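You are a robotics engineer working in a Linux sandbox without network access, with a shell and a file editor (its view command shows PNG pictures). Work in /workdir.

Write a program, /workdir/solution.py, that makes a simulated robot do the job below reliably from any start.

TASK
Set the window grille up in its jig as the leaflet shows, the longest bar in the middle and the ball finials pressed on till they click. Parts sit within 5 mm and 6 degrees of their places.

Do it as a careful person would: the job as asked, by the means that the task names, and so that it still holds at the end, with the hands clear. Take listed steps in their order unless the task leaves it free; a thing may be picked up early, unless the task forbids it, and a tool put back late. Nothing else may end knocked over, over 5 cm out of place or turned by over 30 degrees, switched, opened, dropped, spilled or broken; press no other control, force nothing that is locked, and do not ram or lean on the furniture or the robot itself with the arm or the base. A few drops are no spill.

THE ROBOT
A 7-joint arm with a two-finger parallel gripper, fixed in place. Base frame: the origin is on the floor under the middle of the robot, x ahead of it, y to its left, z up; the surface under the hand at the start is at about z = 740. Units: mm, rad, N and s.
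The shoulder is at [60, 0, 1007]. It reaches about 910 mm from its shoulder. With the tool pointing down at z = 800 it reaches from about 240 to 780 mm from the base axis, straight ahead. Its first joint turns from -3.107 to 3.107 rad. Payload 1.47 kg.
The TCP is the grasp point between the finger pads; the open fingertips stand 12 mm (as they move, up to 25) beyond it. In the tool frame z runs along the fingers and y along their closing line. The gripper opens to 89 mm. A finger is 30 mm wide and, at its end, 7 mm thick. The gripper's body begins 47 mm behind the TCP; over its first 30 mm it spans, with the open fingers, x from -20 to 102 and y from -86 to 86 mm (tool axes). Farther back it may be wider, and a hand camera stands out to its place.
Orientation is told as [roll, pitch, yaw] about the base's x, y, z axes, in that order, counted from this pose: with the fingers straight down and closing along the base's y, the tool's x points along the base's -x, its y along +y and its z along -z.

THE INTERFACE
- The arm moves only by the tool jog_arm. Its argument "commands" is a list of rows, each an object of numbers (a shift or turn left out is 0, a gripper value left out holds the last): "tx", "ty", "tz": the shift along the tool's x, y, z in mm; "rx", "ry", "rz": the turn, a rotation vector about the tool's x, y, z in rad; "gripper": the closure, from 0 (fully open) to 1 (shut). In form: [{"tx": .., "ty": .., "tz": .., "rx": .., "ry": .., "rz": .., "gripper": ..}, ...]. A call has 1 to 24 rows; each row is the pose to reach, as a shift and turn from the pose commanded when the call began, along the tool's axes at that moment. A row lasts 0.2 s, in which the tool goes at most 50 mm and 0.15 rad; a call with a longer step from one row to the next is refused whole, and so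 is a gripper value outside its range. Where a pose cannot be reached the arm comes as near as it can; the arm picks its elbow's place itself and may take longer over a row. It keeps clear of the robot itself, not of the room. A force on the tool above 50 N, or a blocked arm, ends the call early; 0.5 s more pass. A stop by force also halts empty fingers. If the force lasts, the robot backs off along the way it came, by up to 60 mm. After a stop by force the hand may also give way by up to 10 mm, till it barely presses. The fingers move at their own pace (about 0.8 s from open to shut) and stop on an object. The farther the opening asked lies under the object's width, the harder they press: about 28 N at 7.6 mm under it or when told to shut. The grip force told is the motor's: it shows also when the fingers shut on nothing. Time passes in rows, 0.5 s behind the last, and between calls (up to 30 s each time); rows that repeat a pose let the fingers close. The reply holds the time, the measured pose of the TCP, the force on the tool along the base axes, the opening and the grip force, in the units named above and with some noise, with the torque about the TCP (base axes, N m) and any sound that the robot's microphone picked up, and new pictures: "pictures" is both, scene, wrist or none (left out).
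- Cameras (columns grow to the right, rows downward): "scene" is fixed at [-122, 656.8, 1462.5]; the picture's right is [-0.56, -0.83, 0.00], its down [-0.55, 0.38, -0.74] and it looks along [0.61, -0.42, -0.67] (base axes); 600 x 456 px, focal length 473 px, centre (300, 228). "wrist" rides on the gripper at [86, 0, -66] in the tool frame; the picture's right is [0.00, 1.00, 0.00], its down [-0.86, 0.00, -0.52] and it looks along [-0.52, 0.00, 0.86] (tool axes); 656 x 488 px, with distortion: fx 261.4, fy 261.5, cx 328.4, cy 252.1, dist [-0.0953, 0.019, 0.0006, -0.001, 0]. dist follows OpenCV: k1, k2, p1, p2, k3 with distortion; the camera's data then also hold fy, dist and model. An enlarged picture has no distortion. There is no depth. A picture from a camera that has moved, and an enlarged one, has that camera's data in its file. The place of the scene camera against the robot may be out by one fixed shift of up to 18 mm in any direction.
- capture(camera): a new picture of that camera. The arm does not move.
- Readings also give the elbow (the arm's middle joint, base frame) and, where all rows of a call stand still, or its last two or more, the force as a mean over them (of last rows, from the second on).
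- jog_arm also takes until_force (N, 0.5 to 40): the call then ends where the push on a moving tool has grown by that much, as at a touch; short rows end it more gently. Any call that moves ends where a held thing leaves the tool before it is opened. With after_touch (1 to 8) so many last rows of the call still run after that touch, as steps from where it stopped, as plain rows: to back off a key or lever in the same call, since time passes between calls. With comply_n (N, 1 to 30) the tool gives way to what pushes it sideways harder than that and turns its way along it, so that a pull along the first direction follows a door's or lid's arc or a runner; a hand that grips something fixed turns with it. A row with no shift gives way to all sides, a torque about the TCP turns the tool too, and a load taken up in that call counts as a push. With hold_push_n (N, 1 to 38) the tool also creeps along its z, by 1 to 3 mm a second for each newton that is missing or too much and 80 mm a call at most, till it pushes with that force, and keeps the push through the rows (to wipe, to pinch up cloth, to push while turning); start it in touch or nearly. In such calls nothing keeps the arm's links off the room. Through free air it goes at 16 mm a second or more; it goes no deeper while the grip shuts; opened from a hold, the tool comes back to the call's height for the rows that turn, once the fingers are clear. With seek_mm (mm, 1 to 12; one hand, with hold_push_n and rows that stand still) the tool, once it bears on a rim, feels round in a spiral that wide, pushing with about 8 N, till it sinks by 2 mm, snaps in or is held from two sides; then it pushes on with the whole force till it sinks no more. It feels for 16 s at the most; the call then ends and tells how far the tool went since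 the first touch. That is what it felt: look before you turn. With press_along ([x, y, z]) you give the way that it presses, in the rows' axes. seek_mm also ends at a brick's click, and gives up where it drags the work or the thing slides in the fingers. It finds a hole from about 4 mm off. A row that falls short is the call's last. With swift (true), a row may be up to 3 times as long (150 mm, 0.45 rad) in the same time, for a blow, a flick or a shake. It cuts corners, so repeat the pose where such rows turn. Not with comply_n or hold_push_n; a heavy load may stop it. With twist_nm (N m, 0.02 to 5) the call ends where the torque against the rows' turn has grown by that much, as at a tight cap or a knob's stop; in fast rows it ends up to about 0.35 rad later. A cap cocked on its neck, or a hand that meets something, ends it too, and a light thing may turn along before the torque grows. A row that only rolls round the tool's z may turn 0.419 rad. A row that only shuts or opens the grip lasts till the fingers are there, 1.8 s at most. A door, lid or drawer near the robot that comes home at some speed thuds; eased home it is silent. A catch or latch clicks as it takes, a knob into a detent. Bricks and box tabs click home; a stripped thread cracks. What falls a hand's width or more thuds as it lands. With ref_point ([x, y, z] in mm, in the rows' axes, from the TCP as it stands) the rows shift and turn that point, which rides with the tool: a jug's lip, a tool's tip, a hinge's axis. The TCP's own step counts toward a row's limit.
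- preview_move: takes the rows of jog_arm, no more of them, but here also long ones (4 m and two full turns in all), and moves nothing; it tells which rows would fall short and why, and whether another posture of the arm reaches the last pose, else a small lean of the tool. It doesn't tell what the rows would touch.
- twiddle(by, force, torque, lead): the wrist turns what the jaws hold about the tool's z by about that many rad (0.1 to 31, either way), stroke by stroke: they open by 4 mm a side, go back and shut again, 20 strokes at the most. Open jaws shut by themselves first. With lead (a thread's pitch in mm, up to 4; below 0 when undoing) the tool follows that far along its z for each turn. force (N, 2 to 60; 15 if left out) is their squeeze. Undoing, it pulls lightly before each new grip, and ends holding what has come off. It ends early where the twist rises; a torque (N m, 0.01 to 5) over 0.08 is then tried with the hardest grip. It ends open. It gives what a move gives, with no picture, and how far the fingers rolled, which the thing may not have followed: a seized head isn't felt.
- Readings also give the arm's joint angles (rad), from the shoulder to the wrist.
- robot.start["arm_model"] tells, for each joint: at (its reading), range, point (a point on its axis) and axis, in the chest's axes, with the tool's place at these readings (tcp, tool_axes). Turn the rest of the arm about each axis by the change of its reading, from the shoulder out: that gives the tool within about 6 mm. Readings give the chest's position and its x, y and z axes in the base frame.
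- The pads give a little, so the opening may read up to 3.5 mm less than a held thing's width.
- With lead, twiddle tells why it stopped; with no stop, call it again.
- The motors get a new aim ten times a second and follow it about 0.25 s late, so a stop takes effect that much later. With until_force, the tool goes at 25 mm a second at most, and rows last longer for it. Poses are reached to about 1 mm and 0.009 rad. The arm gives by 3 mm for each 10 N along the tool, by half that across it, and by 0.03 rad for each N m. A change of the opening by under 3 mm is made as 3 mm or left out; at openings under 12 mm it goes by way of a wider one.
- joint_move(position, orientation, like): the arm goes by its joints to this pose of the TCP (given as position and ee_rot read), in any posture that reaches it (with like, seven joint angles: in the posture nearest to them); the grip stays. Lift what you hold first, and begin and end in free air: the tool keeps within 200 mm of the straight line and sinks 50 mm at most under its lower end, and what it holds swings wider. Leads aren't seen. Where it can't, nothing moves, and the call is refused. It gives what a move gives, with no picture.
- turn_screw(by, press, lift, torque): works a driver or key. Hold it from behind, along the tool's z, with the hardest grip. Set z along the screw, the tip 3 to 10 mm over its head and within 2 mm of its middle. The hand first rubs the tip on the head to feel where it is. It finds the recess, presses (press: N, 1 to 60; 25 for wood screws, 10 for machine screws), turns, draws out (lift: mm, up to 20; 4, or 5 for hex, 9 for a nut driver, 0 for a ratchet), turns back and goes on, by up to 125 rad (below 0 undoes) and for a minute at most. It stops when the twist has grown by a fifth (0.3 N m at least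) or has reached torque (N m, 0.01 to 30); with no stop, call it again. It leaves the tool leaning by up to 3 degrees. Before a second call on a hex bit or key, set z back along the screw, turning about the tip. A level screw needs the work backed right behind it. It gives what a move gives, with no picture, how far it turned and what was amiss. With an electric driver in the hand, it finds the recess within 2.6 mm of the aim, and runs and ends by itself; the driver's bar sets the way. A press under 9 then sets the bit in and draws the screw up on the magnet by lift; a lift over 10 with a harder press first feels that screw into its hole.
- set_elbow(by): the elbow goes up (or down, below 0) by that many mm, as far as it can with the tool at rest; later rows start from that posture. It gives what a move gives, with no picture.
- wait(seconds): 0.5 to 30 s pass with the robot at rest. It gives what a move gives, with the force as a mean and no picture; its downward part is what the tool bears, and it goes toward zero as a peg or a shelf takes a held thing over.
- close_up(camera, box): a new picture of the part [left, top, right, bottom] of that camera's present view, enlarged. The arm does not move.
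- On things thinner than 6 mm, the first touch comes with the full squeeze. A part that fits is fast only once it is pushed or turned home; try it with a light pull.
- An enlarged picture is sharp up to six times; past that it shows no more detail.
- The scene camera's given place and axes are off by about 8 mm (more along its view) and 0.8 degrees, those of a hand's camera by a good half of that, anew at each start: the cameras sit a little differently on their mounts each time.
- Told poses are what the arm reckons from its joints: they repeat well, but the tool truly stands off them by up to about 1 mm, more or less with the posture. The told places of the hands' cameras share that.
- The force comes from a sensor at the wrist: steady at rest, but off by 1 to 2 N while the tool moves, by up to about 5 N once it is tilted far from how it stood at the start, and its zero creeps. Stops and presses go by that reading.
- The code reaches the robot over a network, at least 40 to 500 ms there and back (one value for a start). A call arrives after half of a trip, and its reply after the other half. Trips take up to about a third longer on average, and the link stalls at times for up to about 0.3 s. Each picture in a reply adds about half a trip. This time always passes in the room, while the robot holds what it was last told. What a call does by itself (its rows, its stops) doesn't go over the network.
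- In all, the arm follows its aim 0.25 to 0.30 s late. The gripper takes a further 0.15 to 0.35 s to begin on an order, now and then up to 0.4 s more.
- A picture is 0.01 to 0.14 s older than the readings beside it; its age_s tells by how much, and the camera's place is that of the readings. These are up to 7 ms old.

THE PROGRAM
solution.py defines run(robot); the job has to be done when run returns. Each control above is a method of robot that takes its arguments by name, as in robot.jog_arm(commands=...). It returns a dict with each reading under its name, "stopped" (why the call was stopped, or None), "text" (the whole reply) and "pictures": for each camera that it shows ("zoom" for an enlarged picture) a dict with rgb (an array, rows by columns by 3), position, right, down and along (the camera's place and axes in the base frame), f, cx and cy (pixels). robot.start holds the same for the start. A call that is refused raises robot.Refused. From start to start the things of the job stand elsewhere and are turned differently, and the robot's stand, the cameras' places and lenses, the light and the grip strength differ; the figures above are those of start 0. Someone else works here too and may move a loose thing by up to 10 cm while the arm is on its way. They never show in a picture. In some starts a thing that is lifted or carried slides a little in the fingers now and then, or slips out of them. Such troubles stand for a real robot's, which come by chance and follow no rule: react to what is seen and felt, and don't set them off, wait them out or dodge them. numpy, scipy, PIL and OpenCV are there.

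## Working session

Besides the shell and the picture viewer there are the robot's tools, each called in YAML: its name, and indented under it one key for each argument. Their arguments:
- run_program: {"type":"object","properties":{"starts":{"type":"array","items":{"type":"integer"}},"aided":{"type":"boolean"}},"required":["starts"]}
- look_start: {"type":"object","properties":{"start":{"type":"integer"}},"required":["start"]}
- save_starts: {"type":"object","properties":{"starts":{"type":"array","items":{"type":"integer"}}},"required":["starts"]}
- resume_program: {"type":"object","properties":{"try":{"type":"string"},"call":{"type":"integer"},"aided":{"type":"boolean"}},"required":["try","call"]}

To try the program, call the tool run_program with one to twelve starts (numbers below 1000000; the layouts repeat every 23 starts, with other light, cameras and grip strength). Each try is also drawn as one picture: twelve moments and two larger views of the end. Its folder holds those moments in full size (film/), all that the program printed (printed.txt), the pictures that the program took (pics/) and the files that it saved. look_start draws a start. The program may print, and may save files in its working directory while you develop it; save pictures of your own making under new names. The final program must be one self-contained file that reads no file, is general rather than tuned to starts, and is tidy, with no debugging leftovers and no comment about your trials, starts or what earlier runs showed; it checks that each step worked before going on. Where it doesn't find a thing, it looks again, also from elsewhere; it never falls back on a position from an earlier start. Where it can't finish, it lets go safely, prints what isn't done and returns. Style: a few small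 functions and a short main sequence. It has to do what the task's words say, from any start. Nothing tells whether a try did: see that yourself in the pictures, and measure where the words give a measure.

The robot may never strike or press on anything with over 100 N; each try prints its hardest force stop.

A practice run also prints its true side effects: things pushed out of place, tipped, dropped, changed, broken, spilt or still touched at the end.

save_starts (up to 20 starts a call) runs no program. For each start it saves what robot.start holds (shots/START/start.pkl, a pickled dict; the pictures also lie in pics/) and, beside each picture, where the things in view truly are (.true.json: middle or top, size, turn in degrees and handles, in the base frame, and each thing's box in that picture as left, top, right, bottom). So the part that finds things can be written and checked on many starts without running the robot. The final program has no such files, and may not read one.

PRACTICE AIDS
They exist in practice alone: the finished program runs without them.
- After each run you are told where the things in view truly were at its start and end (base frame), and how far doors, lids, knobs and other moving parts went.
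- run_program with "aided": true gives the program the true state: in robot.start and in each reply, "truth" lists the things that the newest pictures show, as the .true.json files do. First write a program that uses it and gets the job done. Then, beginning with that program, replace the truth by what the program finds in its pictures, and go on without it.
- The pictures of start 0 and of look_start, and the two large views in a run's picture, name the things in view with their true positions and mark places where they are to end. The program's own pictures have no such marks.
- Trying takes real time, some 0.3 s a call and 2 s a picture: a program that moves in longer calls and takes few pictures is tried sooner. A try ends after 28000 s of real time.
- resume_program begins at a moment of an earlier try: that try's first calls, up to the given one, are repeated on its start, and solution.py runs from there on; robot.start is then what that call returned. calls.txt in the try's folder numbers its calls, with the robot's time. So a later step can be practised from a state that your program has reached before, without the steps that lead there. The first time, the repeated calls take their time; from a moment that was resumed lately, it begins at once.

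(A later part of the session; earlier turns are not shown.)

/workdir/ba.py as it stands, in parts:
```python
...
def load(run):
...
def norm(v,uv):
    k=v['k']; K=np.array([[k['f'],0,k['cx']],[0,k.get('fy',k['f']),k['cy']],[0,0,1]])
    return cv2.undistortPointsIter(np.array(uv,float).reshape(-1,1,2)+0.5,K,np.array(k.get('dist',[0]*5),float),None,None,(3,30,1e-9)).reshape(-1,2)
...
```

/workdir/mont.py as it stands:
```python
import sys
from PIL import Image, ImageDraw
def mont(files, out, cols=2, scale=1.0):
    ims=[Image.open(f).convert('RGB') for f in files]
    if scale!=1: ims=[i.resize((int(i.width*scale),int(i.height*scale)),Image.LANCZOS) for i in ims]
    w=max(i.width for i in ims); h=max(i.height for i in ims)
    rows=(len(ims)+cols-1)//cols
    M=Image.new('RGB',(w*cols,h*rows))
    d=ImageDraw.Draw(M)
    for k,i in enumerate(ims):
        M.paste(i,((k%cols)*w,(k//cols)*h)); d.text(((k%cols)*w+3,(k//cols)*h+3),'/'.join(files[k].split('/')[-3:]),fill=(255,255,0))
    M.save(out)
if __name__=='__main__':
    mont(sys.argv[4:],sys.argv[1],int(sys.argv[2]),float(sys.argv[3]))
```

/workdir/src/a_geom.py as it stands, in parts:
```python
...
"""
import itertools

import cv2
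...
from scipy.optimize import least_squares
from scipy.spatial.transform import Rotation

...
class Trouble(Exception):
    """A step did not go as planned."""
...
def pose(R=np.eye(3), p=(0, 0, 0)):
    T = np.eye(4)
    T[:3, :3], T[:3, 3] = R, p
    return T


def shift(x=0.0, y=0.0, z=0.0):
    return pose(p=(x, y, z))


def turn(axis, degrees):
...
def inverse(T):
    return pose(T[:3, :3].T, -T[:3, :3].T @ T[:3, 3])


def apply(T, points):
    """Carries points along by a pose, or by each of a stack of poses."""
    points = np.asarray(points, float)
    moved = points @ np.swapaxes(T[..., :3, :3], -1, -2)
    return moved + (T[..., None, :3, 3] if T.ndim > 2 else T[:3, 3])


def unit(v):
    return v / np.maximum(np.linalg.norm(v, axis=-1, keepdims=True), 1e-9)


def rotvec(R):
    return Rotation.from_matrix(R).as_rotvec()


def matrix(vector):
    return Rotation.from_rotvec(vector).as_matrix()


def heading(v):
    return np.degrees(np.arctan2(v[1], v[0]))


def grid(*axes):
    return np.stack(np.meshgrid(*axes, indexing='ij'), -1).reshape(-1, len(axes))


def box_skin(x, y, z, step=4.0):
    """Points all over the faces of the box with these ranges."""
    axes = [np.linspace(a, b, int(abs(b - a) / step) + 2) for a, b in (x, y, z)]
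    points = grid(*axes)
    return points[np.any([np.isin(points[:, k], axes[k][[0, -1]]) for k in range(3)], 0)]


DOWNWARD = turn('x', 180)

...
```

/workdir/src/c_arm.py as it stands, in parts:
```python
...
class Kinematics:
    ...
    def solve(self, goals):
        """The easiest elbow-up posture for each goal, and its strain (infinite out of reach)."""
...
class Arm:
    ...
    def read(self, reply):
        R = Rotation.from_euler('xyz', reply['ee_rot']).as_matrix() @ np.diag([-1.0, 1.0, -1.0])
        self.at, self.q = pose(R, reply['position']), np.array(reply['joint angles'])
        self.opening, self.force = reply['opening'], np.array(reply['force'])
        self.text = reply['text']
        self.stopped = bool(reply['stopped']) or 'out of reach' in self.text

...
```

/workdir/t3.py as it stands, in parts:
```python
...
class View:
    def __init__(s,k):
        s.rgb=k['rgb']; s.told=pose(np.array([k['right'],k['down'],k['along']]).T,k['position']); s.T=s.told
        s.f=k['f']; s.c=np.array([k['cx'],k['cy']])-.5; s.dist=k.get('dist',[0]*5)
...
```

View /workdir/v/a.png

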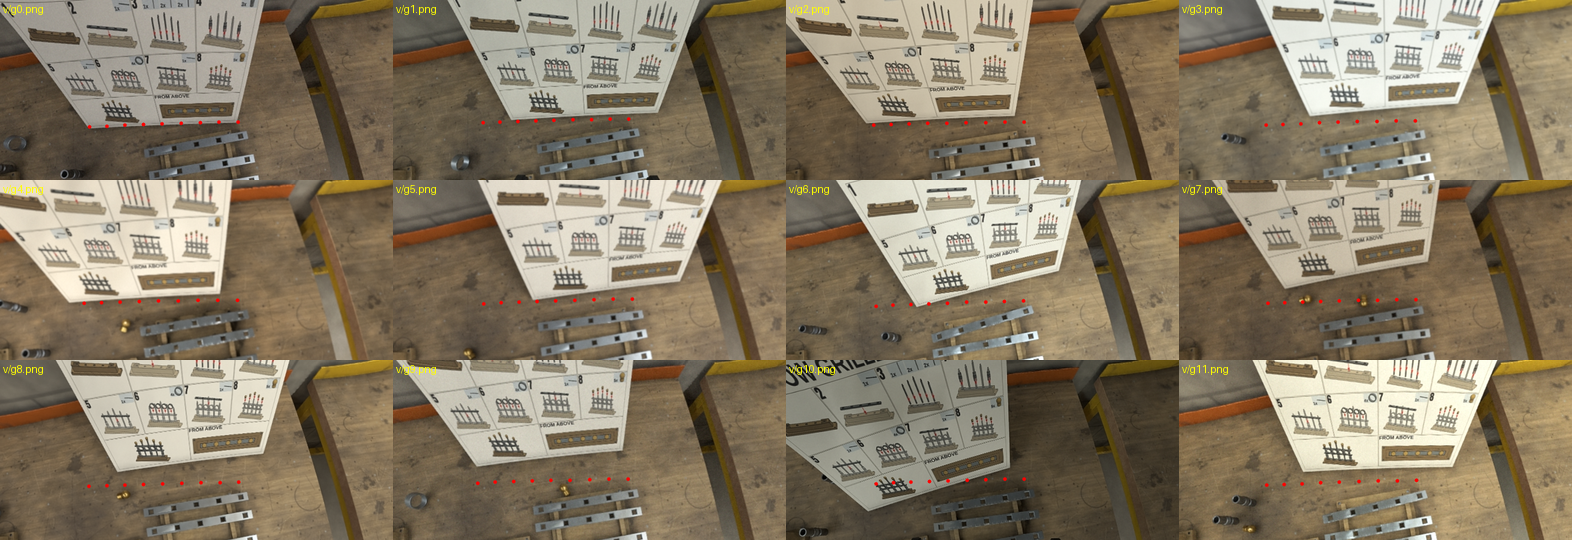

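```bash
cd /workdir && python3 mont.py v/b.png 3 1.0 runs/005_start2/pics/0{26,37,55,59,62,66}_zoom.png runs/008_start2/pics/0{05,23,27}_zoom.png
```

```text
(no output)
```

View /workdir/v/b.png

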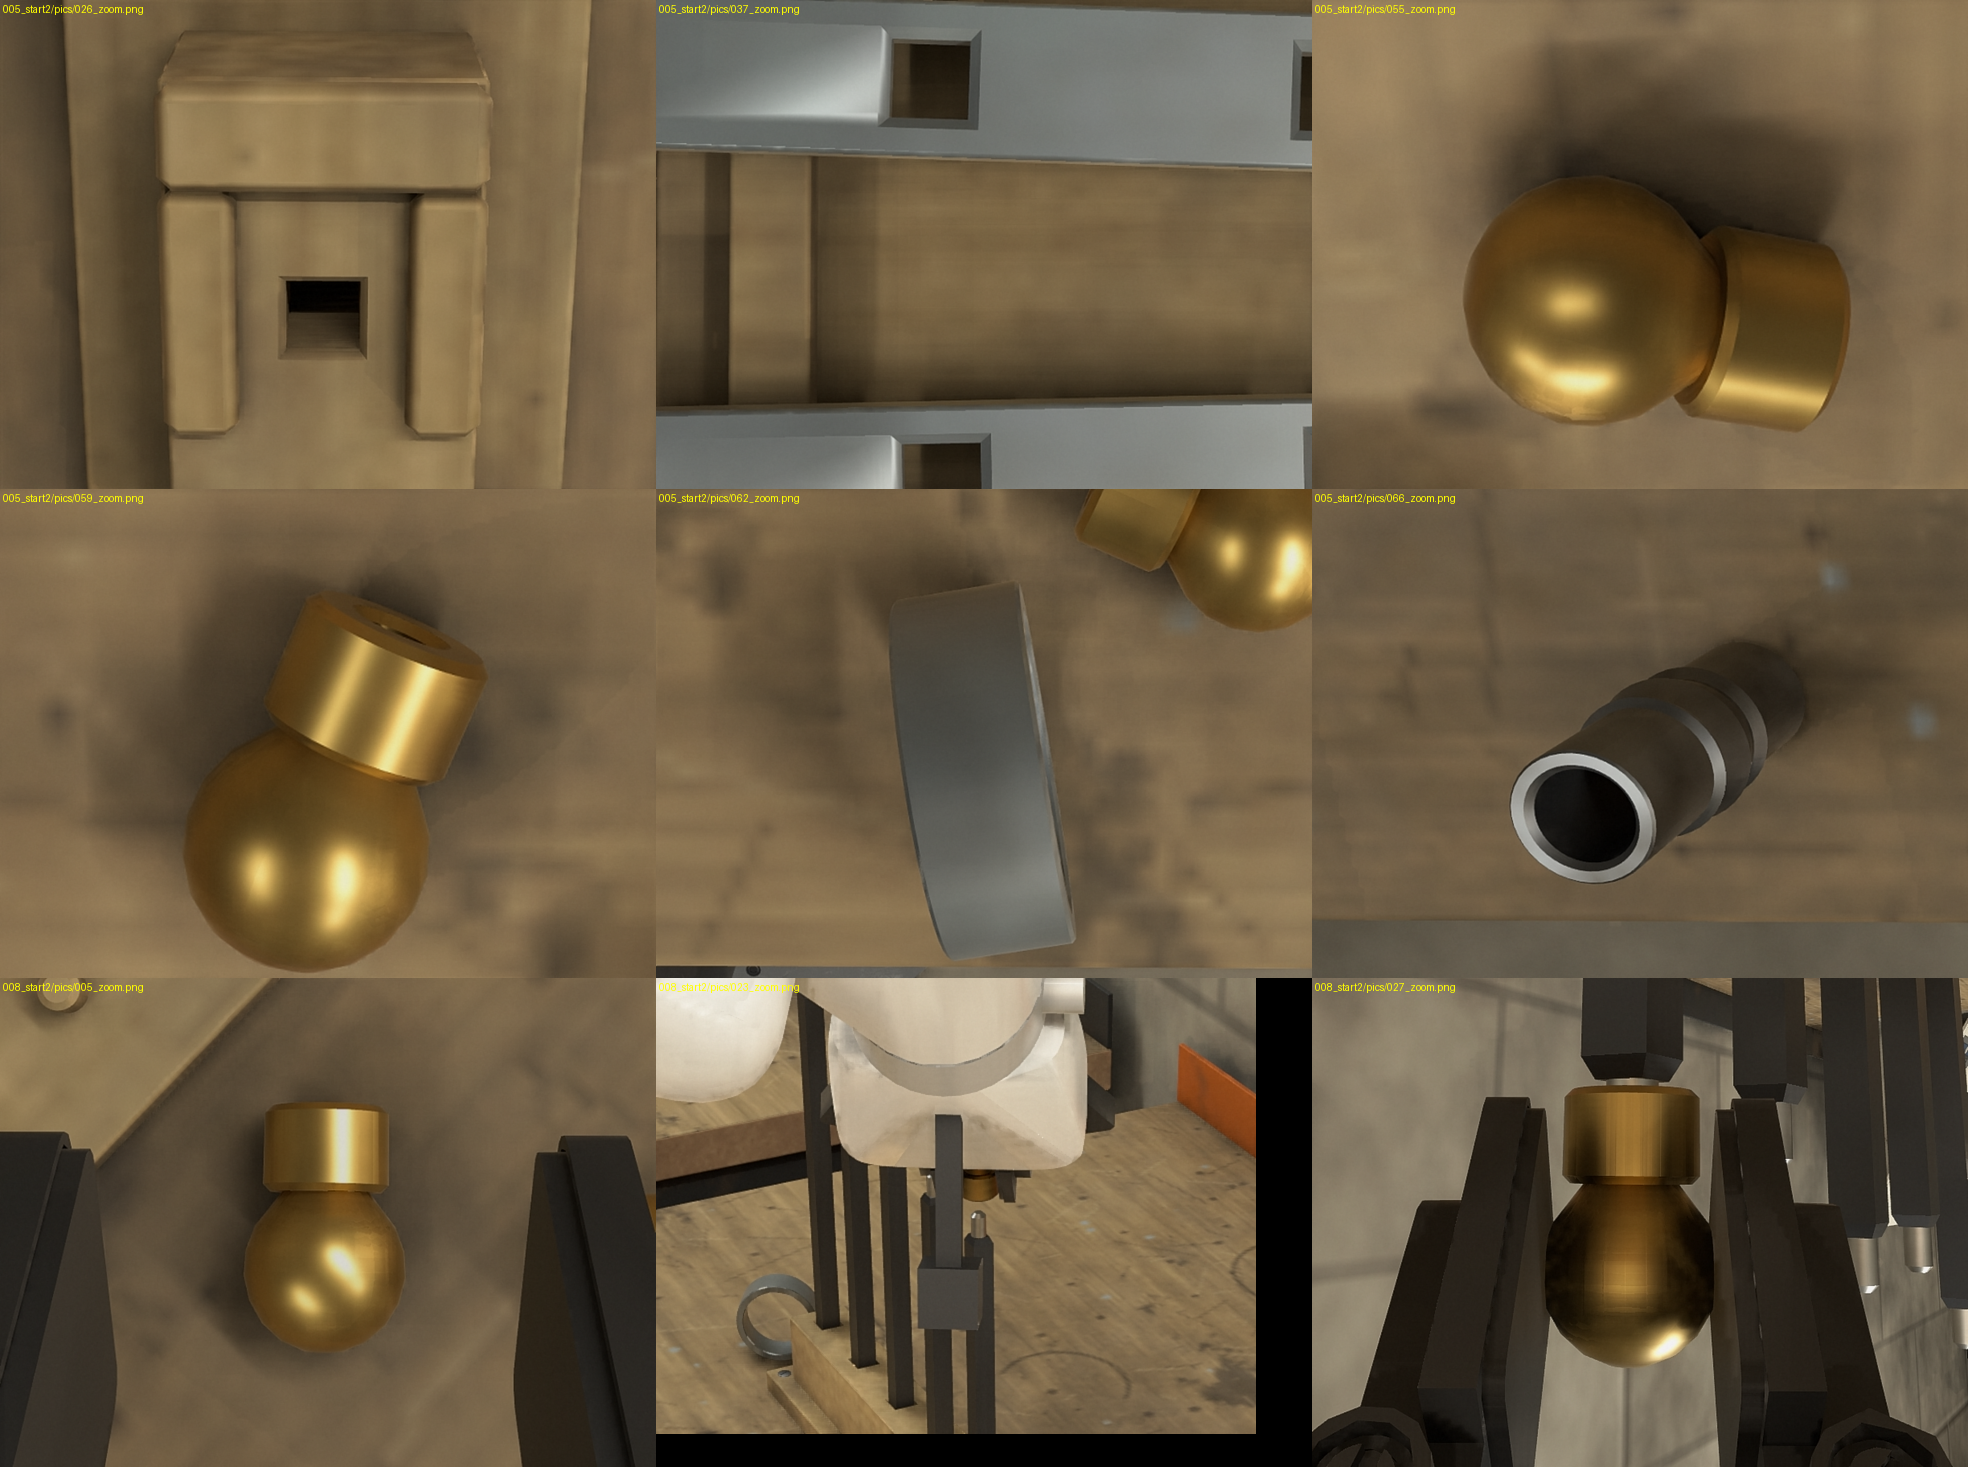

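```bash
cd /workdir && cat > src/b_shapes.py <<'E'


# ---------------------------------------------------------------- shapes

class Piece:
    """A solid along z with this outline of (radius, z): round, or square and lengthened by stretch along x and y."""

    def __init__(self, outline, stretch=None, at=(0, 0), hollow=False):
        self.outline, self.stretch = np.array(outline, float), stretch
        self.at, self.hollow = np.array([*at, 0.0]), hollow

    def holds(self, points):
        across = np.abs(points - self.at)[..., :2]
        radius = np.linalg.norm(across, axis=-1) if self.stretch is None else (across - self.stretch).max(-1)
        return radius < np.interp(points[..., 2], *self.outline.T[::-1], left=-1e3, right=-1e3)

    def corners(self, r, z):
        return np.array([[1, 1, 1], [-1, 1, 1], [-1, -1, 1], [1, -1, 1]]) * [*(r + np.array(self.stretch)), z] + self.at

    def loop(self, r, z, step):
        """Points and directions all round the piece at this radius and height."""
        if self.stretch is not None:
            corners = self.corners(r, z)
            return np.vstack([stroke(a, b, step) for a, b in zip(corners, np.roll(corners, 1, 0))])
        angle = np.linspace(0, 2 * np.pi, int(2 * np.pi * r / step) + 6, endpoint=False)
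        c, s = np.cos(angle), np.sin(angle)
        return np.c_[self.at + np.c_[r * c, r * s, z + 0 * c], -s, c, 0 * c]

    def skin(self, step):
        closed = np.r_[[[0, self.outline[0, 1]]], self.outline, [[0, self.outline[-1, 1]]]]
        rows = np.vstack([closed] + [stroke(a, b, step)[:, :2] for a, b in zip(closed, closed[1:])])
        return np.vstack([self.loop(r, z, step)[:, :3] for r, z in rows])

    def rims(self):
        """Points and directions along the sharp edges."""
        slopes = unit(np.diff(self.outline, axis=0))
        sharp = np.r_[True, (slopes[1:] * slopes[:-1]).sum(1) < 0.9, True]
        rims = [self.loop(r, z, 1.5) for r, z in self.outline[sharp]]
        if self.stretch is not None:
            rims += [stroke(a, b, 1.5) for low, high in zip(self.outline, self.outline[1:])
                     for a, b in zip(self.corners(*low), self.corners(*high))]
        return np.vstack(rims)

    def curves(self):
        """Points and normals all over the round faces."""
        if self.stretch is not None or self.hollow:
            return np.zeros((0, 6))
        r, z, dr, dz = np.vstack([stroke(a, b, 1.5) for a, b in zip(self.outline, self.outline[1:])]).T
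        return np.vstack([np.c_[self.at + np.c_[r * c, r * s, z], dz * c, dz * s, -dr]
                          for c, s in ((np.cos(a), np.sin(a)) for a in np.radians(np.arange(0, 360, 5)))])


def stroke(a, b, step):
    """Evenly spaced points between a and b, each followed by the direction."""
    count = int(np.linalg.norm(b - a) / step) + 1
    return np.c_[a + np.outer((np.arange(count) + 0.5) / count, b - a), np.tile(unit(b - a), (count, 1))]


def block(x, y, z):
    half = np.abs([x[1] - x[0], y[1] - y[0]]) / 2
    return Piece([(half.min(), z[0]), (half.min(), z[1])], half - half.min(), (np.mean(x), np.mean(y)))


def slab(length, width, z, x=0, y=0):
    return block((x - length / 2, x + length / 2), (y - width / 2, y + width / 2), z)


class Shape:
    """Solid pieces less hollow ones."""

    def __init__(self, *pieces, step=1.5):
        self.pieces = pieces
        self.skins = [piece.skin(step) for piece in pieces if not piece.hollow]
        self.skin = np.vstack(self.skins)
        self.low, self.high = self.skin.min(0), self.skin.max(0)
        self.size = np.linalg.norm(self.high - self.low)

    @functools.cached_property
    def edges(self):
        return np.vstack([piece.rims() for piece in self.pieces]), np.vstack([piece.curves() for piece in self.pieces])

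    def holds(self, points):
        near = ((points >= self.low) & (points <= self.high)).all(-1)
        solid, hollow = (np.any([p.holds(points[near]) for p in self.pieces if p.hollow == h], 0) for h in (0, 1))
        near[near] = solid & ~hollow
        return near


def fingertip(width):
    """How far the fingertips stand beyond the TCP at this opening."""
    return np.sqrt(56 ** 2 - (width / 2 - 9) ** 2) - 31.5


@functools.cache
def gripper(width, whole=True):
    """The hand at this opening; if not whole, only what its own camera can see of it."""
    gap, tip = width / 2, fingertip(width)
    pieces = [block((-20, 28), (-50, 50), (-77, -47))]
    for side in (np.array([1, 1]), np.array([-1, -1])):
        pieces += [block((-15, 15), side * (gap, gap + 7.5), (tip - 41, tip)),
                   block((-8.5, 8.5), side * (gap + 7.5, gap + 14), (tip - 41, tip - 9)),
                   block((-14, 14), side * (min(gap + 1, 15 + gap / 2), gap + 24), (-47, tip - 41)),
                   block((-9, 9), side * (gap + 14, 51 + 0.42 * width), (-75, -33))]
    if whole:
        pieces += [block((-28, 34), (-50, 50), (-110, -77)), block((-38, 38), (-50, 50), (-160, -110)),
                   block((-56, -28), (-18, 18), (-122, -82)), block((68, 110), (-16, 16), (-100, -56)),
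                   block((34, 90), (-12, 12), (-135, -88)), Piece([(58, -190), (58, -150)]),
                   Piece([(48, -300), (48, -190)])]
    return Shape(*pieces, step=5.0)
E
cat > src/b_parts.py <<'E'


# ---------------------------------------------------------------- the parts and the workplace

PITCH = 58
STATIONS = PITCH * np.arange(-2, 3)
JIG_TOP, SOCKET_FLOOR = 44, 14
UPRIGHT, ON_SIDE = np.eye(4), turn('y', 90)


class Kind:
    """A sort of thing: its shape, the colour it is told by, and its rests as (attitude, heights of the support)."""

    def __init__(self, name, shape, colour, rests, spins=(), grips=(), cell=3.0):
        self.name, self.shape, self.colour, self.cell = name, shape, colour, cell
        self.spins, self.grips = np.array(spins), grips
        self.rests = [shift(z=height - apply(attitude, shape.skin)[:, 2].min()) @ attitude
                      for attitude, heights in rests for height in heights]


class Thing:
    def __init__(self, kind, T):
        self.kind, self.shape, self.T = kind, kind.shape, T

    @property
    def place(self):
        return self.T[:3, 3]


def spins(count, reversible=False):
    """The turns that leave a part looking the same."""
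    return [turn('z', 360 * k / count) @ turn('y', end) for k in range(count) for end in (0, 180)[:1 + reversible]]


def bar_kind(name, length):
    shape = Shape(Piece([(4, -length), (5, 1 - length), (5, -12), (3.5, -10)], (0, 0)),
                  Piece([(3, -10), (3, -1.5), (1.7, 0)]))
    return Kind(name, shape, 'dark', [(UPRIGHT, [SOCKET_FLOOR]), (ON_SIDE, [0, 10])], spins(4))


def fixture_kind(name, length, width, *pieces):
    return Kind(name, Shape(slab(length, width, (0, 10)), *pieces), 'pale', [(UPRIGHT, [0])], cell=6.0)


SHORT_BAR, MEDIUM_BAR, LONG_BAR = bar_kind('short bar', 181), bar_kind('medium bar', 206), bar_kind('long bar', 231)
RAIL = Kind('rail', Shape(slab(270, 22, (-4, 4)), *[
    Piece([(7, -4.01), (5.6, -2.6), (5.6, 2.6), (7, 4.01)], (0, 0), (x, 0), True) for x in STATIONS]),
    'steel', [(UPRIGHT, [22, 0, 10])], spins(2, True), cell=4.0)
SLEEVE = Kind('sleeve', Shape(
    Piece([(10.5, -30), (10.5, -10), (12.5, -8), (12.5, -5), (11.5, -4), (11.5, 4), (12.5, 5), (12.5, 8), (10.5, 10),
           (10.5, 30)]), Piece([(8.7, -30.01), (7.7, -29), (7.7, 29), (8.7, 30.01)], hollow=True)),
    'iron', [(UPRIGHT, [0, 10]), (ON_SIDE, [0, 10])], spins(24, True))
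RING = Kind('ring', Shape(Piece([(23, -8), (23, 8)]), Piece([(19.5, -8.01), (19.5, 8.01)], hollow=True)),
            'steel', [(ON_SIDE, [0, 10]), (UPRIGHT, [0, 10])], spins(24, True))
FINIAL = Kind('finial', Shape(
    Piece([(11.5 * np.cos(a), 11.5 * np.sin(a)) for a in np.radians(np.arange(-60, 91, 5))]),
    Piece([(8.3, -22.5), (9.25, -21.5), (9.25, -11), (8.3, -10)])), 'brass', [(turn('y', 84), [0, 10])], spins(24))

JIG = fixture_kind('jig', 340, 79, slab(300, 43, (10, JIG_TOP)), *[
    Piece([(5.2, SOCKET_FLOOR), (5.2, JIG_TOP - 0.9), (6.1, JIG_TOP + 0.01)], (0, 0), (x, 0), True) for x in STATIONS],
    *[slab(14, 43, (JIG_TOP, 50), x) for x in (-143, 143)],
    *[slab(35, 10, (JIG_TOP, 50), x, y) for x in (-118.5, 118.5) for y in (-16.5, 16.5)])
BAR_RACK = fixture_kind('bar rack', 256, 52, slab(232, 30, (10, 44)))
RAIL_RACK = fixture_kind('rail rack', 200, 160, *[slab(11, 140, (10, 22), x) for x in (-81, 81)])
CRADLE = fixture_kind('ring cradle', 310, 40, *[slab(6, 24, (10, 15), 76.7 * k + x) for k in np.arange(-1.5, 2)
                                                for x in (-20, 20)])
PEG_BOARD = fixture_kind('peg board', 240, 40, *[Piece([(2.5, 10), (2.5, 17)], at=(48 * k, 0)) for k in range(-2, 3)])
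LEAFLET = Kind('leaflet', Shape(slab(4, 420, (0, 297)), step=2.0), 'paper', [(turn('y', 33), [2])], cell=12.0)

STOCK = {RAIL: 3, LONG_BAR: 1, MEDIUM_BAR: 2, SHORT_BAR: 2, FINIAL: 5, SLEEVE: 3, RING: 4}
E
cat > src/d_vision.py <<'E'


# ---------------------------------------------------------------- pictures

class View:
    """A picture of the wrist camera; mount is the camera's true pose against the told one."""

    def __init__(self, picture, tool, opening, mount=np.eye(4)):
        self.rgb = cv2.GaussianBlur(picture['rgb'].astype('f4'), (0, 0), 0.7)
        self.told = pose(np.array([picture[axis] for axis in ('right', 'down', 'along')]).T, picture['position'])
        self.f, self.centre = picture['f'], np.array([picture['cx'], picture['cy']]) - 0.5
        self.bend = picture.get('dist', [0] * 5)
        self.hand, self.T = (gripper(round(opening), False), tool), self.told @ mount
        red, green, blue = np.log(self.rgb + 4).transpose(2, 0, 1)
        self.tint = np.dstack([red - blue, green - 0.6 * red - 0.4 * blue])

    @property
    def eye(self):
        return self.T[:3, 3]

    def project(self, points):
        x, y, depth = np.moveaxis(apply(inverse(self.T), points).astype('f4'), -1, 0)
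        x, y = np.clip([x, y] / np.maximum(depth, 1e-3), -4, 4)
        k1, k2, p1, p2, _ = self.bend
        r2 = x * x + y * y
        scale = 1 + r2 * (k1 + k2 * r2) + 2 * (p1 * y + p2 * x)
        return np.stack([x * scale + p2 * r2, y * scale + p1 * r2], -1) * self.f + self.centre

    def shows(self, points, border=4):
        pixels = self.project(points)
        return ((pixels > border) & (pixels < np.array(self.rgb.shape[1::-1]) - border)).all(-1)

    def sample(self, image, points, mode=cv2.BORDER_CONSTANT):
        """The image's values at a two-dimensional array of points."""
        return cv2.remap(image, self.project(points).astype('f4'), None, cv2.INTER_LINEAR, borderMode=mode)

    def uncovered(self, things=()):
        """1 where the picture shows neither the hand nor one of these things."""
        mask = np.ones(self.rgb.shape[:2], 'u1')
        for shape, T in [self.hand] + [(thing.shape, thing.T) for thing in things]:
            for skin in shape.skins:
                points = apply(T, skin[::1 + len(skin) // 3000])
                pixels = self.project(points[(points - self.eye) @ self.T[:3, 2] > 15])
                if len(pixels):
                    cv2.fillConvexPoly(mask, cv2.convexHull(pixels.round().astype('i4')), 0)
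        return cv2.erode(mask, np.ones((5, 5))).astype('f4')

    def likeness(self, colour, wood):
        """From -1 to 1, how much each pixel has that colour; wood is the tint of the bench."""
        warm, yellow = (self.tint - wood).astype('f4').transpose(2, 0, 1)
        grey = self.rgb.mean(2)
        woody = np.minimum(0.14 - np.abs(warm - 0.02), 0.002 * (grey - 25)) / 0.04
        steel = (-warm - 0.15) / 0.08
        if colour in ('dark', 'iron'):
            dark = (np.log((cv2.medianBlur(grey.astype('u1'), 91) + 4.0) / (grey + 4)) - 0.33) / 0.15
            value = dark if colour == 'dark' else np.maximum(dark, np.minimum(steel, dark + 2.5))
        elif colour == 'paper':
            white = np.minimum((-warm - 0.1) / 0.05, (grey / np.median(grey[woody > 0]) - 1.15) / 0.1)
            value = cv2.morphologyEx(white, cv2.MORPH_CLOSE, np.ones((25, 25)))
        else:
            value = {'wood': woody, 'steel': steel, 'brass': (warm + 3 * yellow - 0.33) / 0.12,
                     'pale': np.minimum((cv2.GaussianBlur(yellow, (0, 0), 1.5) - 0.014) / 0.02, woody)}[colour]
        return np.clip(np.nan_to_num(value), -1, 1).astype('f4')


def level(low, high, cell, z):
    """A two-dimensional array of points that covers a rectangle at this height."""
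    x, y = (np.arange(a, b, cell) for a, b in zip(low, high))
    return grid(x, y, [z]).reshape(len(x), len(y), 3)


def calibrate(views, wood, height):
    """The camera's mount and the bench's height that make the marks on the bench coincide in all views."""
    sheet, marks, pairs = level((-100, -800), (900, 900), 1.25, height), [], []
    for view in views:
        bare = cv2.blur(view.likeness('wood', wood), (15, 15)) * cv2.erode(view.uncovered(), np.ones((41, 41))) > 0.7
        near = np.linalg.norm(sheet - view.eye, axis=2) < 750
        found, looks = cv2.SIFT_create(2000, contrastThreshold=0.008).detectAndCompute(
            view.sample(view.rgb.mean(2), sheet).astype('u1'), view.sample(bare.astype('u1'), sheet) * near)
        if len(found) > 10:
            marks.append((view, sheet[0, 0] + [(1.25 * f.pt[1], 1.25 * f.pt[0], 0) for f in found], looks))
    for (a, at_a, looks_a), (b, at_b, looks_b) in itertools.combinations(marks, 2):
        best = cv2.BFMatcher().knnMatch(looks_a, looks_b, 2, mask=(cdist(at_a, at_b) < 40).astype('u1'))
        pairs += [[(v.told, apply(inverse(v.T), p)) for v, p in ((a, at_a[m[0].queryIdx]), (b, at_b[m[0].trainIdx]))]
                  for m in best if len(m) == 2 and m[0].distance < min(0.7 * m[1].distance, 260)]
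    if len(pairs) < 200:
        raise Trouble('too few marks on the bench to gauge the camera by')
    told, rays = (np.array([[end[k] for end in pair] for pair in pairs]) for k in (0, 1))

    def mismatch(x):
        T = told @ pose(matrix(x[3:6] / 200), x[:3])
        way = (T[..., :3, :3] @ rays[..., None])[..., 0]
        hit = T[..., :2, 3] + way[..., :2] * (height + x[6] - T[..., 2, 3:]) / way[..., 2:]
        return (hit[:, 0] - hit[:, 1]).ravel()

    x = np.zeros(7)
    for scale in (3, 0.6):
        x = least_squares(mismatch, x, loss='cauchy', f_scale=scale).x
    return pose(matrix(x[3:6] / 200), x[:3]), height + x[6]


# ---------------------------------------------------------------- fitting a thing's edges to pictures

def hidden(points, eye, solids):
    """Which of the points cannot be seen from the eye for one of the solids, given as (shape, pose)."""
    steps = np.r_[1.2, 2.2, np.arange(3.5, np.linalg.norm(points - eye, axis=1).max(initial=0), 3)]
    rays = points[:, None] + unit(eye - points)[:, None] * steps[:, None]
    covered = np.zeros(len(points), bool)
    for shape, T in solids:
        middle = apply(T, (shape.low + shape.high) / 2)
        close = np.linalg.norm(np.cross(unit(points - eye), middle - eye), axis=1) < shape.size / 2
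        covered[close] |= shape.holds(apply(inverse(T), rays[close])).any(1)
    return covered


def outline(thing, view, others):
    """Points on the edges of the thing that the view shows, and the directions across these edges."""
    rims, curves = (np.c_[apply(thing.T, e[:, :3]), e[:, 3:] @ thing.T[:3, :3].T] for e in thing.shape.edges)
    rims[:, 3:] = np.cross(rims[:, 3:], unit(rims[:, :3] - view.eye))
    grazed = np.abs((unit(curves[:, :3] - view.eye) * curves[:, 3:]).sum(1)) < 0.044
    edges = np.r_[rims[np.linalg.norm(rims[:, 3:], axis=1) > 0.15], curves[grazed]]
    edges = edges[view.shows(edges[:, :3])]
    edges = edges[::1 + len(edges) // 900]
    solids = [view.hand] + [(other.shape, other.T) for other in [thing, *others]]
    edges = edges[~hidden(edges[:, :3] + 0.0, view.eye, solids)]
    return edges[:, :3], unit(edges[:, 3:])


def edge_profiles(view, points, across, reach):
    """The edges in the picture up to reach mm to either side of each point: their offsets and their clearness."""
    pixel = np.linalg.norm(points - view.eye, axis=1, keepdims=True) / view.f
    step = np.maximum(0.6 * pixel, reach / 24)
    along = np.cross(across, unit(points - view.eye)) * np.maximum(1.2 * pixel, 0.35)
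    line = points[:, None] + (step * np.arange(-26, 27))[..., None] * across[:, None]
    colours = sum(view.sample(view.rgb, line + k * along[:, None], cv2.BORDER_REPLICATE) for k in (-1, 0, 1)) / 3
    slope = np.linalg.norm((colours[:, 2:] - colours[:, :-2]) @ CONTRAST, axis=2)
    left, mid, right = slope[:, :-2], slope[:, 1:-1], slope[:, 2:]
    peak = (mid > left) & (mid >= right)
    offsets = np.arange(-24, 25) + peak * 0.5 * (right - left) / np.maximum(2 * mid - left - right, 1e-6)
    return offsets * step, peak * mid ** 2 / (mid ** 2 + (2 + 3 * np.median(slope)) ** 2), pixel


def align(thing, views, others, spread, axes, moved, reach, search):
    """One linear step of a fit: the shift and turn (along axes) that lay the edges on the pictures', and the match."""
    rows = []
    for view in views:
        points, across = outline(thing, view, others)
        if len(points) > 15:
            levers = np.c_[across @ axes, np.cross(points - thing.place, across) @ axes]
            rows.append((levers, *edge_profiles(view, points, across, reach)))
    if not rows:
        return np.zeros(6), 0.0
    J, offsets, clear, pixel = (np.concatenate(column) for column in zip(*rows))
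    x, blur = np.zeros(6), np.hypot(reach / 7, pixel)
    if search:
        tries = np.random.default_rng(0).normal(size=(3000, 6)) * spread * np.linspace(0, 1.3, 3000)[:, None]
        bins = np.linspace(-reach, reach, 33)
        votes = np.array([(clear * np.exp(-0.5 * ((offsets - b) / blur) ** 2)).max(1) for b in bins])
        votes[[0, -1]] = votes.mean()
        cells = np.clip(tries @ J.T / reach * 16 + 16.5, 0, 32).astype(int)
        x = tries[np.argmax(votes[cells, np.arange(len(J))].mean(1) - 0.004 * ((tries / spread) ** 2).sum(1))]
    for width in np.geomspace(reach / 5, 0.2, 10):
        weights = clear * np.exp(-0.5 * ((offsets - (J @ x)[:, None]) / np.hypot(width, 0.7 * pixel)) ** 2)
        total = weights.sum(1) + 1e-9
        trust = total / (total + 0.25) * 40 / len(J) / (0.15 + 0.3 * pixel[:, 0]) ** 2
        x = np.linalg.solve(J.T * trust @ J + np.diag(spread ** -2),
                            J.T * trust @ ((weights * offsets).sum(1) / total) - moved / spread ** 2)
    return x, weights.max(1).mean()


def fit(thing, views, others, shifts, turns, axes=np.eye(3)):
    """Moves the thing to where the views show it, by about these shifts (mm) and turns (degrees) along the axes.

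    Returns how well its edges then match, from 0 to 1.
    """
    spread, moved = np.r_[shifts, np.radians(turns)] + 1e-6, np.zeros(6)
    wide = np.clip(2.2 * max(max(shifts), spread[3:].max() * thing.shape.size / 2), 2.5, 30)
    for reach, search in ((wide, True), (max(wide / 3, 2), wide > 9), (1.5, False)):
        x, match = align(thing, views, others, spread, axes, moved, reach, search)
        thing.T, moved = pose(matrix(axes @ x[3:]) @ thing.T[:3, :3], thing.place + axes @ x[:3]), moved + x
    return match
E
python3 - <<'E'
import re
s=open('/workdir/src/a_geom.py').read()
s=s.replace("import itertools\n","import functools\nimport itertools\n").replace("from scipy.spatial.transform","from scipy.spatial import cKDTree\nfrom scipy.spatial.distance import cdist\nfrom scipy.spatial.transform")
s=re.sub(r'def box_skin.*?\n\n\nDOWNWARD','DOWNWARD',s,flags=re.S)
open('/workdir/src/a_geom.py','w').write(s)
s=open('/workdir/src/d_vision.py').read()
s=s.replace("# ---------------------------------------------------------------- pictures\n","# ---------------------------------------------------------------- pictures\n\nCONTRAST = np.array([[0.4, 0.4, 0.2], [1.2, 0.0, -1.2]], 'f4').T\n\n")
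open('/workdir/src/d_vision.py','w').write(s)
E
cat > lib.py <<'E'
import pickle,time,sys,glob
for f in ('a_geom','b_shapes','b_parts','c_arm','d_vision','e_spot'):
    try: src=open(f'/workdir/src/{f}.py').read()
    except FileNotFoundError: continue
    exec(compile(src,f,'exec'))
np.set_printoptions(suppress=True,precision=2,linewidth=170)
def draw(view,things,others=(),S=1,crop=None):
    im=cv2.resize(np.clip(view.rgb,0,255).astype('u1'),None,fx=S,fy=S,interpolation=cv2.INTER_CUBIC)
    allp=[]
    for t in things:
        P,_=outline(t,view,[o for o in others if o is not t])
        if not len(P): continue
        for p in (view.project(P)+.5)*S-.5: cv2.circle(im,(int(round(p[0]*16)),int(round(p[1]*16))),12,(0,255,0),-1,cv2.LINE_AA,4); allp.append(p)
    if crop and allp:
        c=(np.min(allp,0)+np.max(allp,0))/2; im=cv2.getRectSubPix(im,crop,(float(int(c[0]))+.5,float(int(c[1]))+.5))
    return im
def tile(ims,cols,out):
    h=max(i.shape[0] for i in ims); w=max(i.shape[1] for i in ims)
    ims=[np.pad(i,((0,h-i.shape[0]),(0,w-i.shape[1]),(0,0))) for i in ims]; ims+=[ims[0]*0]*(-len(ims)%cols)
    cv2.imwrite(out,np.vstack([np.hstack(ims[i:i+cols]) for i in range(0,len(ims),cols)])[...,::-1])
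def oldlog(run,mount):
    st,log=pickle.load(open(f'runs/{run}/log.pkl','rb')); V={}; L=st
    for i,(tag,r) in enumerate(log):
        if 'position' in r: L=r
        T=pose(Rotation.from_euler('xyz',L['ee_rot']).as_matrix()@np.diag([-1.,1,-1]),L['position'])
        for c,k in r['pictures'].items():
            if k['rgb'].shape[1]==656: V[i]=View(k,T,L['opening'],mount); V[i].truth=r.get('truth')
    return st,V
E
cat > t8.py <<'E'
exec(open('lib.py').read())
x=np.load('x2.npy'); M=pose(matrix(x[3:6]),x[:3])
st,V=oldlog('005_start2',M); st8,V8=oldlog('008_start2',M)
def hit(v,uv,z):
    d=v.T[:3,:3]@np.r_[(np.array(uv)-v.centre)/v.f,1]; return v.eye+d*(z-v.eye[2])/d[2]
ims=[]
def go(kind,v,T,sh,tu,yaws=(0,),views=None):
    best=None; t0=time.time()
    for y in yaws:
        t=Thing(kind,pose(turn('z',y)[:3,:3]@T[:3,:3],T[:3,3])); m=fit(t,views or [v],[],sh,tu)
        if best is None or m>best[0]: best=(m,t,y)
    m,t,y=best; print(kind.name,round(m,2),t.place,t.T[:3,2],heading(t.T[:3,0]).round(2),round((time.time()-t0)/len(yaws),2)); ims.append(draw(v,[t])); return t
J=shift(460,-50,739.8)@turn('z',90)
go(JIG,V[21],J,(2,2,1),(0,0,1),views=[V[21],V[24],V[3],V[6]])
for k,uv in ((45,(280,300)),(48,(305,360))):
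    go(FINIAL,V[k],shift(*hit(V[k],uv,751.3))@turn('y',84),(2,2,.5),(3,3,15),range(0,360,30))
go(RING,V[51],shift(*hit(V[51],(325,280),762.8))@turn('y',90),(2,2,.5),(.5,.5,15),range(0,180,30))
go(SLEEVE,V[54],shift(*hit(V[54],(270,328),799.8)-[0,0,30]),(2,2,.5),(.3,.3,0))
go(FINIAL,V8[3],shift(*hit(V8[3],(325,292),751.3))@turn('y',84),(2,2,.5),(3,3,15),range(0,360,30))
tile(ims,3,'v/a.png')
E
python3 t8.py
```

```text
jig 0.44 [459.79 -50.25 739.98] [-0.  0.  1.] 90.1 0.43
finial 0.57 [ 285.68 -140.79  750.84] [-0.89  0.43  0.16] 155.59 0.03
finial 0.57 [ 285.7  -140.53  750.49] [-0.91  0.39  0.13] 157.8 0.03
ring 0.77 [ 250.57 -202.17  762.79] [-0.17  0.99  0.  ] 174.35 0.03
sleeve 0.51 [257.6  196.96 769.79] [-0.  0.  1.] 0.0 0.06
finial 0.6 [ 285.95 -385.47  750.56] [-0.67  0.73  0.13] 134.1 0.06
```

View /workdir/v/a.png

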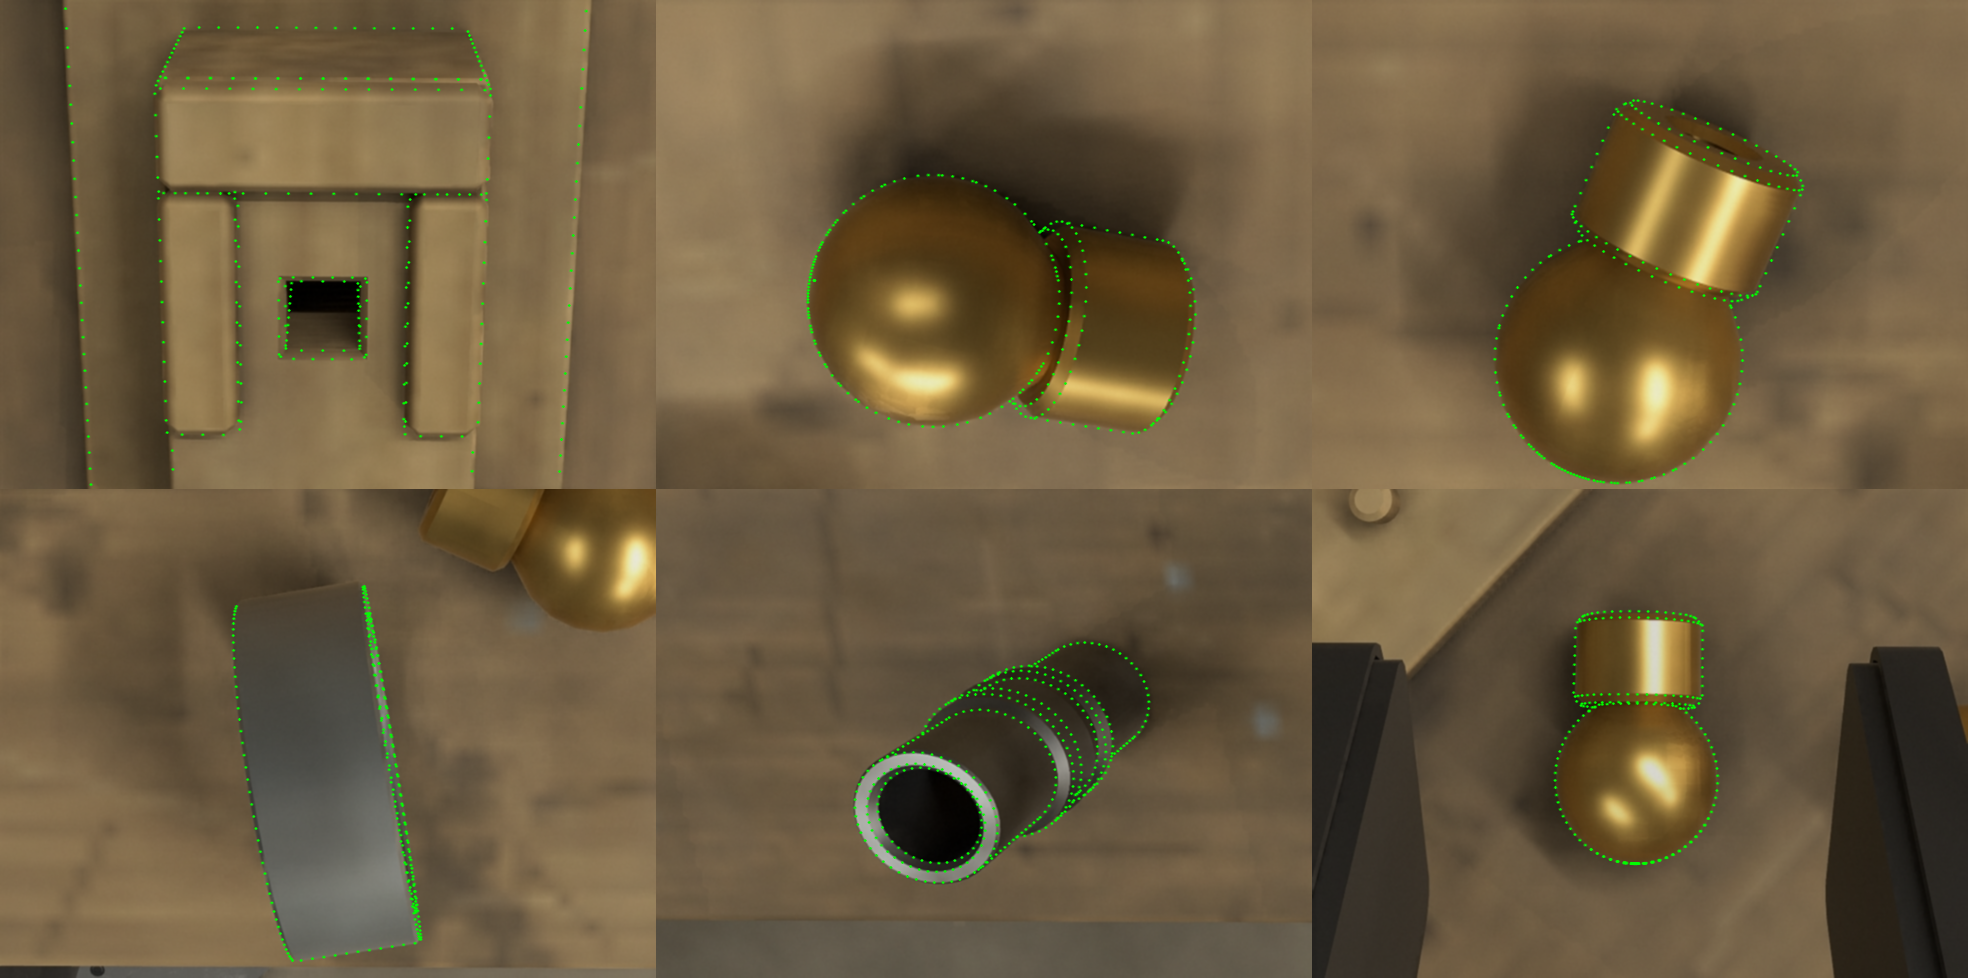

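```bash
cd /workdir && ls src
```

```text
a_geom.py
b_parts.py
b_shapes.py
c_arm.py
d_vision.py
```

```bash
cd /workdir && python3 - <<'E'
s=open('src/d_vision.py').read()
s=s.replace("""    edges = np.r_[rims[np.linalg.norm(rims[:, 3:], axis=1) > 0.15], curves[grazed]]
    edges = edges[view.shows(edges[:, :3])]
    edges = edges[::1 + len(edges) // 900]
    solids = [view.hand] + [(other.shape, other.T) for other in [thing, *others]]
    edges = edges[~hidden(edges[:, :3] + 0.0, view.eye, solids)]
    return edges[:, :3], unit(edges[:, 3:])
""","""    edges = np.r_[rims[np.linalg.norm(rims[:, 3:], axis=1) > 0.15], curves[grazed]]
    edges = edges[view.shows(edges[:, :3])]
    points, across = np.hsplit(edges[::1 + len(edges) // 900], 2)
    solids = [view.hand] + [(other.shape, other.T) for other in [thing, *others]]
    seen = ~hidden(points + 0.08 * across, view.eye, solids)
    return points[seen], unit(across[seen])
""")
open('src/d_vision.py','w').write(s)
E
cat > src/e_spot.py <<'E'


# ---------------------------------------------------------------- spotting things in several pictures

class Hull:
    """How far the views agree that a colour fills the points of a region, from -1 to 1."""

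    def __init__(self, views, wood, colour, known, low, high, cell):
        self.views, self.region, self.levels = views, (low, high, cell), {}
        self.images = [np.dstack([view.likeness(colour, wood), np.ones_like(view.rgb[..., 0])]).astype('f4')
                       * view.uncovered(known)[..., None] for view in views]

    def level(self, z):
        if z not in self.levels:
            points, total, count = level(*self.region, z), 0, 0
            for view, image in zip(self.views, self.images):
                sharp = np.clip(450 / np.linalg.norm(points - view.eye, axis=2), 0, 1) ** 2
                value, seen = view.sample(image, points).transpose(2, 0, 1) * sharp
                total, count = total + np.where(value > 0, value, 2 * value), count + seen
            self.levels[z] = np.maximum(total / np.maximum(count, min(len(self.views), 1.3)), -1).astype('f4')
        return self.levels[z]


@functools.cache
def stencil(kind, rest):
    """Points in the thing and points around it as it rests on the bench, on a few levels."""
    T, rng = kind.rests[rest], np.random.default_rng(0)
    skin, gap = apply(T, kind.shape.skin), 1.6 * kind.cell
    bottom, top = skin[:, 2].min(), skin[:, 2].max()
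    step = 3 * np.ceil((top - bottom) / 24)
    heights = np.arange(3 * ((top - 1) // 3), bottom, -step)
    points = grid(*(np.arange(skin[:, k].min() - 2 * gap, skin[:, k].max() + 2 * gap, kind.cell / 3) for k in (0, 1)),
                  np.r_[heights[0] + 9 * np.arange(1, 3), heights])
    points = points[rng.permutation(len(points))[:60000]]
    solid = kind.shape.holds(apply(inverse(T), points))
    away = cKDTree(skin).query(points, distance_upper_bound=2 * gap)[0]
    return points[solid][:160], points[~solid & (away > gap) & (away < 2 * gap)][:160]


def spot(kind, hull, height, allowed):
    """Yields scores and poses for things of this kind, best first; allowed tells where they can be."""
    low, _, cell = hull.region
    found = []
    for rest, T in enumerate(kind.rests):
        inner, outer = stencil(kind, rest)
        heights, floor = np.unique(np.r_[inner, outer][:, 2], return_inverse=True)
        radius = np.linalg.norm(outer[:, :2], axis=1).max()
        pad = int(radius / cell) + 2
        volume = np.pad([hull.level(height + z) for z in heights], ((0, 0), (pad, pad), (pad, pad)))
        anchor = inner[np.linalg.norm(inner[:, :2], axis=1).argmin()]
        reach = 2 * int(np.linalg.norm(anchor[:2]) / cell + 1) + 1
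        cells = np.argwhere(cv2.dilate(hull.level(height + anchor[2]), np.ones((reach, reach))) > 0.2)
        cells = cells[allowed(low + cells * cell)]
        starts = (cells + pad) @ [volume.shape[2], 1]
        yaws = np.linspace(0, 360, int(2 * np.pi * radius / cell / 1.5), endpoint=False)
        scores = []
        for yaw in yaws:
            x, y, _ = np.round(apply(turn('z', yaw), np.r_[inner, outer]) / cell).astype(int).T
            values = volume.ravel()[starts[:, None] + (floor * volume.shape[1] + x) * volume.shape[2] + y]
            scores.append(values[:, :len(inner)].mean(1) - values[:, len(inner):].clip(0).mean(1))
        found += [(score, shift(*low + at * cell, height) @ turn('z', yaws[k]) @ T)
                  for score, k, at in zip(np.max(scores, 0), np.argmax(scores, 0), cells) if score > -0.1]
    return sorted(found, key=lambda entry: -entry[0])


def overlap(a, b):
    """The share of thing a that lies in or right on thing b."""
    points = apply(inverse(b.T) @ a.T, a.shape.skin[::1 + len(a.shape.skin) // 300])
    return np.mean(b.shape.tree.query(points, distance_upper_bound=6)[0] < 6)
E
python3 - <<'E'
s=open('/workdir/src/b_shapes.py').read()
s=s.replace("""    def holds(self, points):
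        near =""","""    @functools.cached_property
    def tree(self):
        return cKDTree(self.skin)

    def holds(self, points):
        near =""")
open('/workdir/src/b_shapes.py','w').write(s)
E
cat > t9.py <<'E'
exec(open('lib.py').read())
def bench_tint(views,h):
    pts=level((250,-400),(700,600),6,h); t=np.concatenate([v.sample(v.tint,pts)[v.sample(v.uncovered(),pts)>.99] for v in views])
    m=np.median(t,0); return np.median(t[abs(t[:,0]-m[0])<.12],0)
out={}
for s in range(12):
    D=pickle.load(open(f'runs/009_start{s}/survey.pkl','rb')); t0=time.time()
    W=[View(v['pic'],v['at'],89) for v in D['views']]
    wood=bench_tint(W,740); M,h=calibrate(W,wood,740)
    print(s,wood,M[:3,3],np.degrees(rotvec(M[:3,:3])),round(h,2),round(time.time()-t0,1)); out[s]=(wood,M,h)
pickle.dump(out,open('cal.pkl','wb'))
E
python3 t9.py
```

```text
0 [0.36 0.  ] [-4.51 -2.66 -4.45] [0.46 0.22 0.36] 739.4 2.9
1 [0.35 0.03] [  2.21   3.3  -13.82] [-0.09 -0.2  -0.22] 739.76 2.7
2 [0.47 0.02] [ 1.16 -4.09  3.22] [ 0.38 -0.29 -0.28] 739.45 2.6
3 [0.3  0.03] [ 5.12 -1.27  0.66] [ 0.18 -0.27 -0.06] 738.89 2.9
4 [0.45 0.01] [ 2.24 -1.28 12.94] [ 0.27 -0.16 -0.43] 738.8 3.0
5 [0.39 0.01] [-1.86  0.92 -1.76] [-0.28 -0.49  0.12] 739.56 3.2
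6 [0.38 0.02] [ 0.87 -2.37 -4.53] [-0.01 -0.38  0.07] 739.98 2.9
7 [0.46 0.01] [ 3.82  0.46 -2.87] [-0.18 -0.2  -0.17] 740.0 2.9
8 [0.4  0.01] [-8.02 -6.44 -1.37] [0.02 0.5  0.01] 739.97 3.3
9 [0.37 0.02] [ 2.9  -2.62  0.34] [-0.39  0.32 -0.33] 739.38 3.1
10 [0.37 0.03] [-1.49  2.73 -4.81] [ 0.03 -0.36  0.1 ] 738.84 2.9
11 [0.46 0.03] [-1.99 -2.72  0.7 ] [-0.07  0.17  0.27] 739.96 3.1
```

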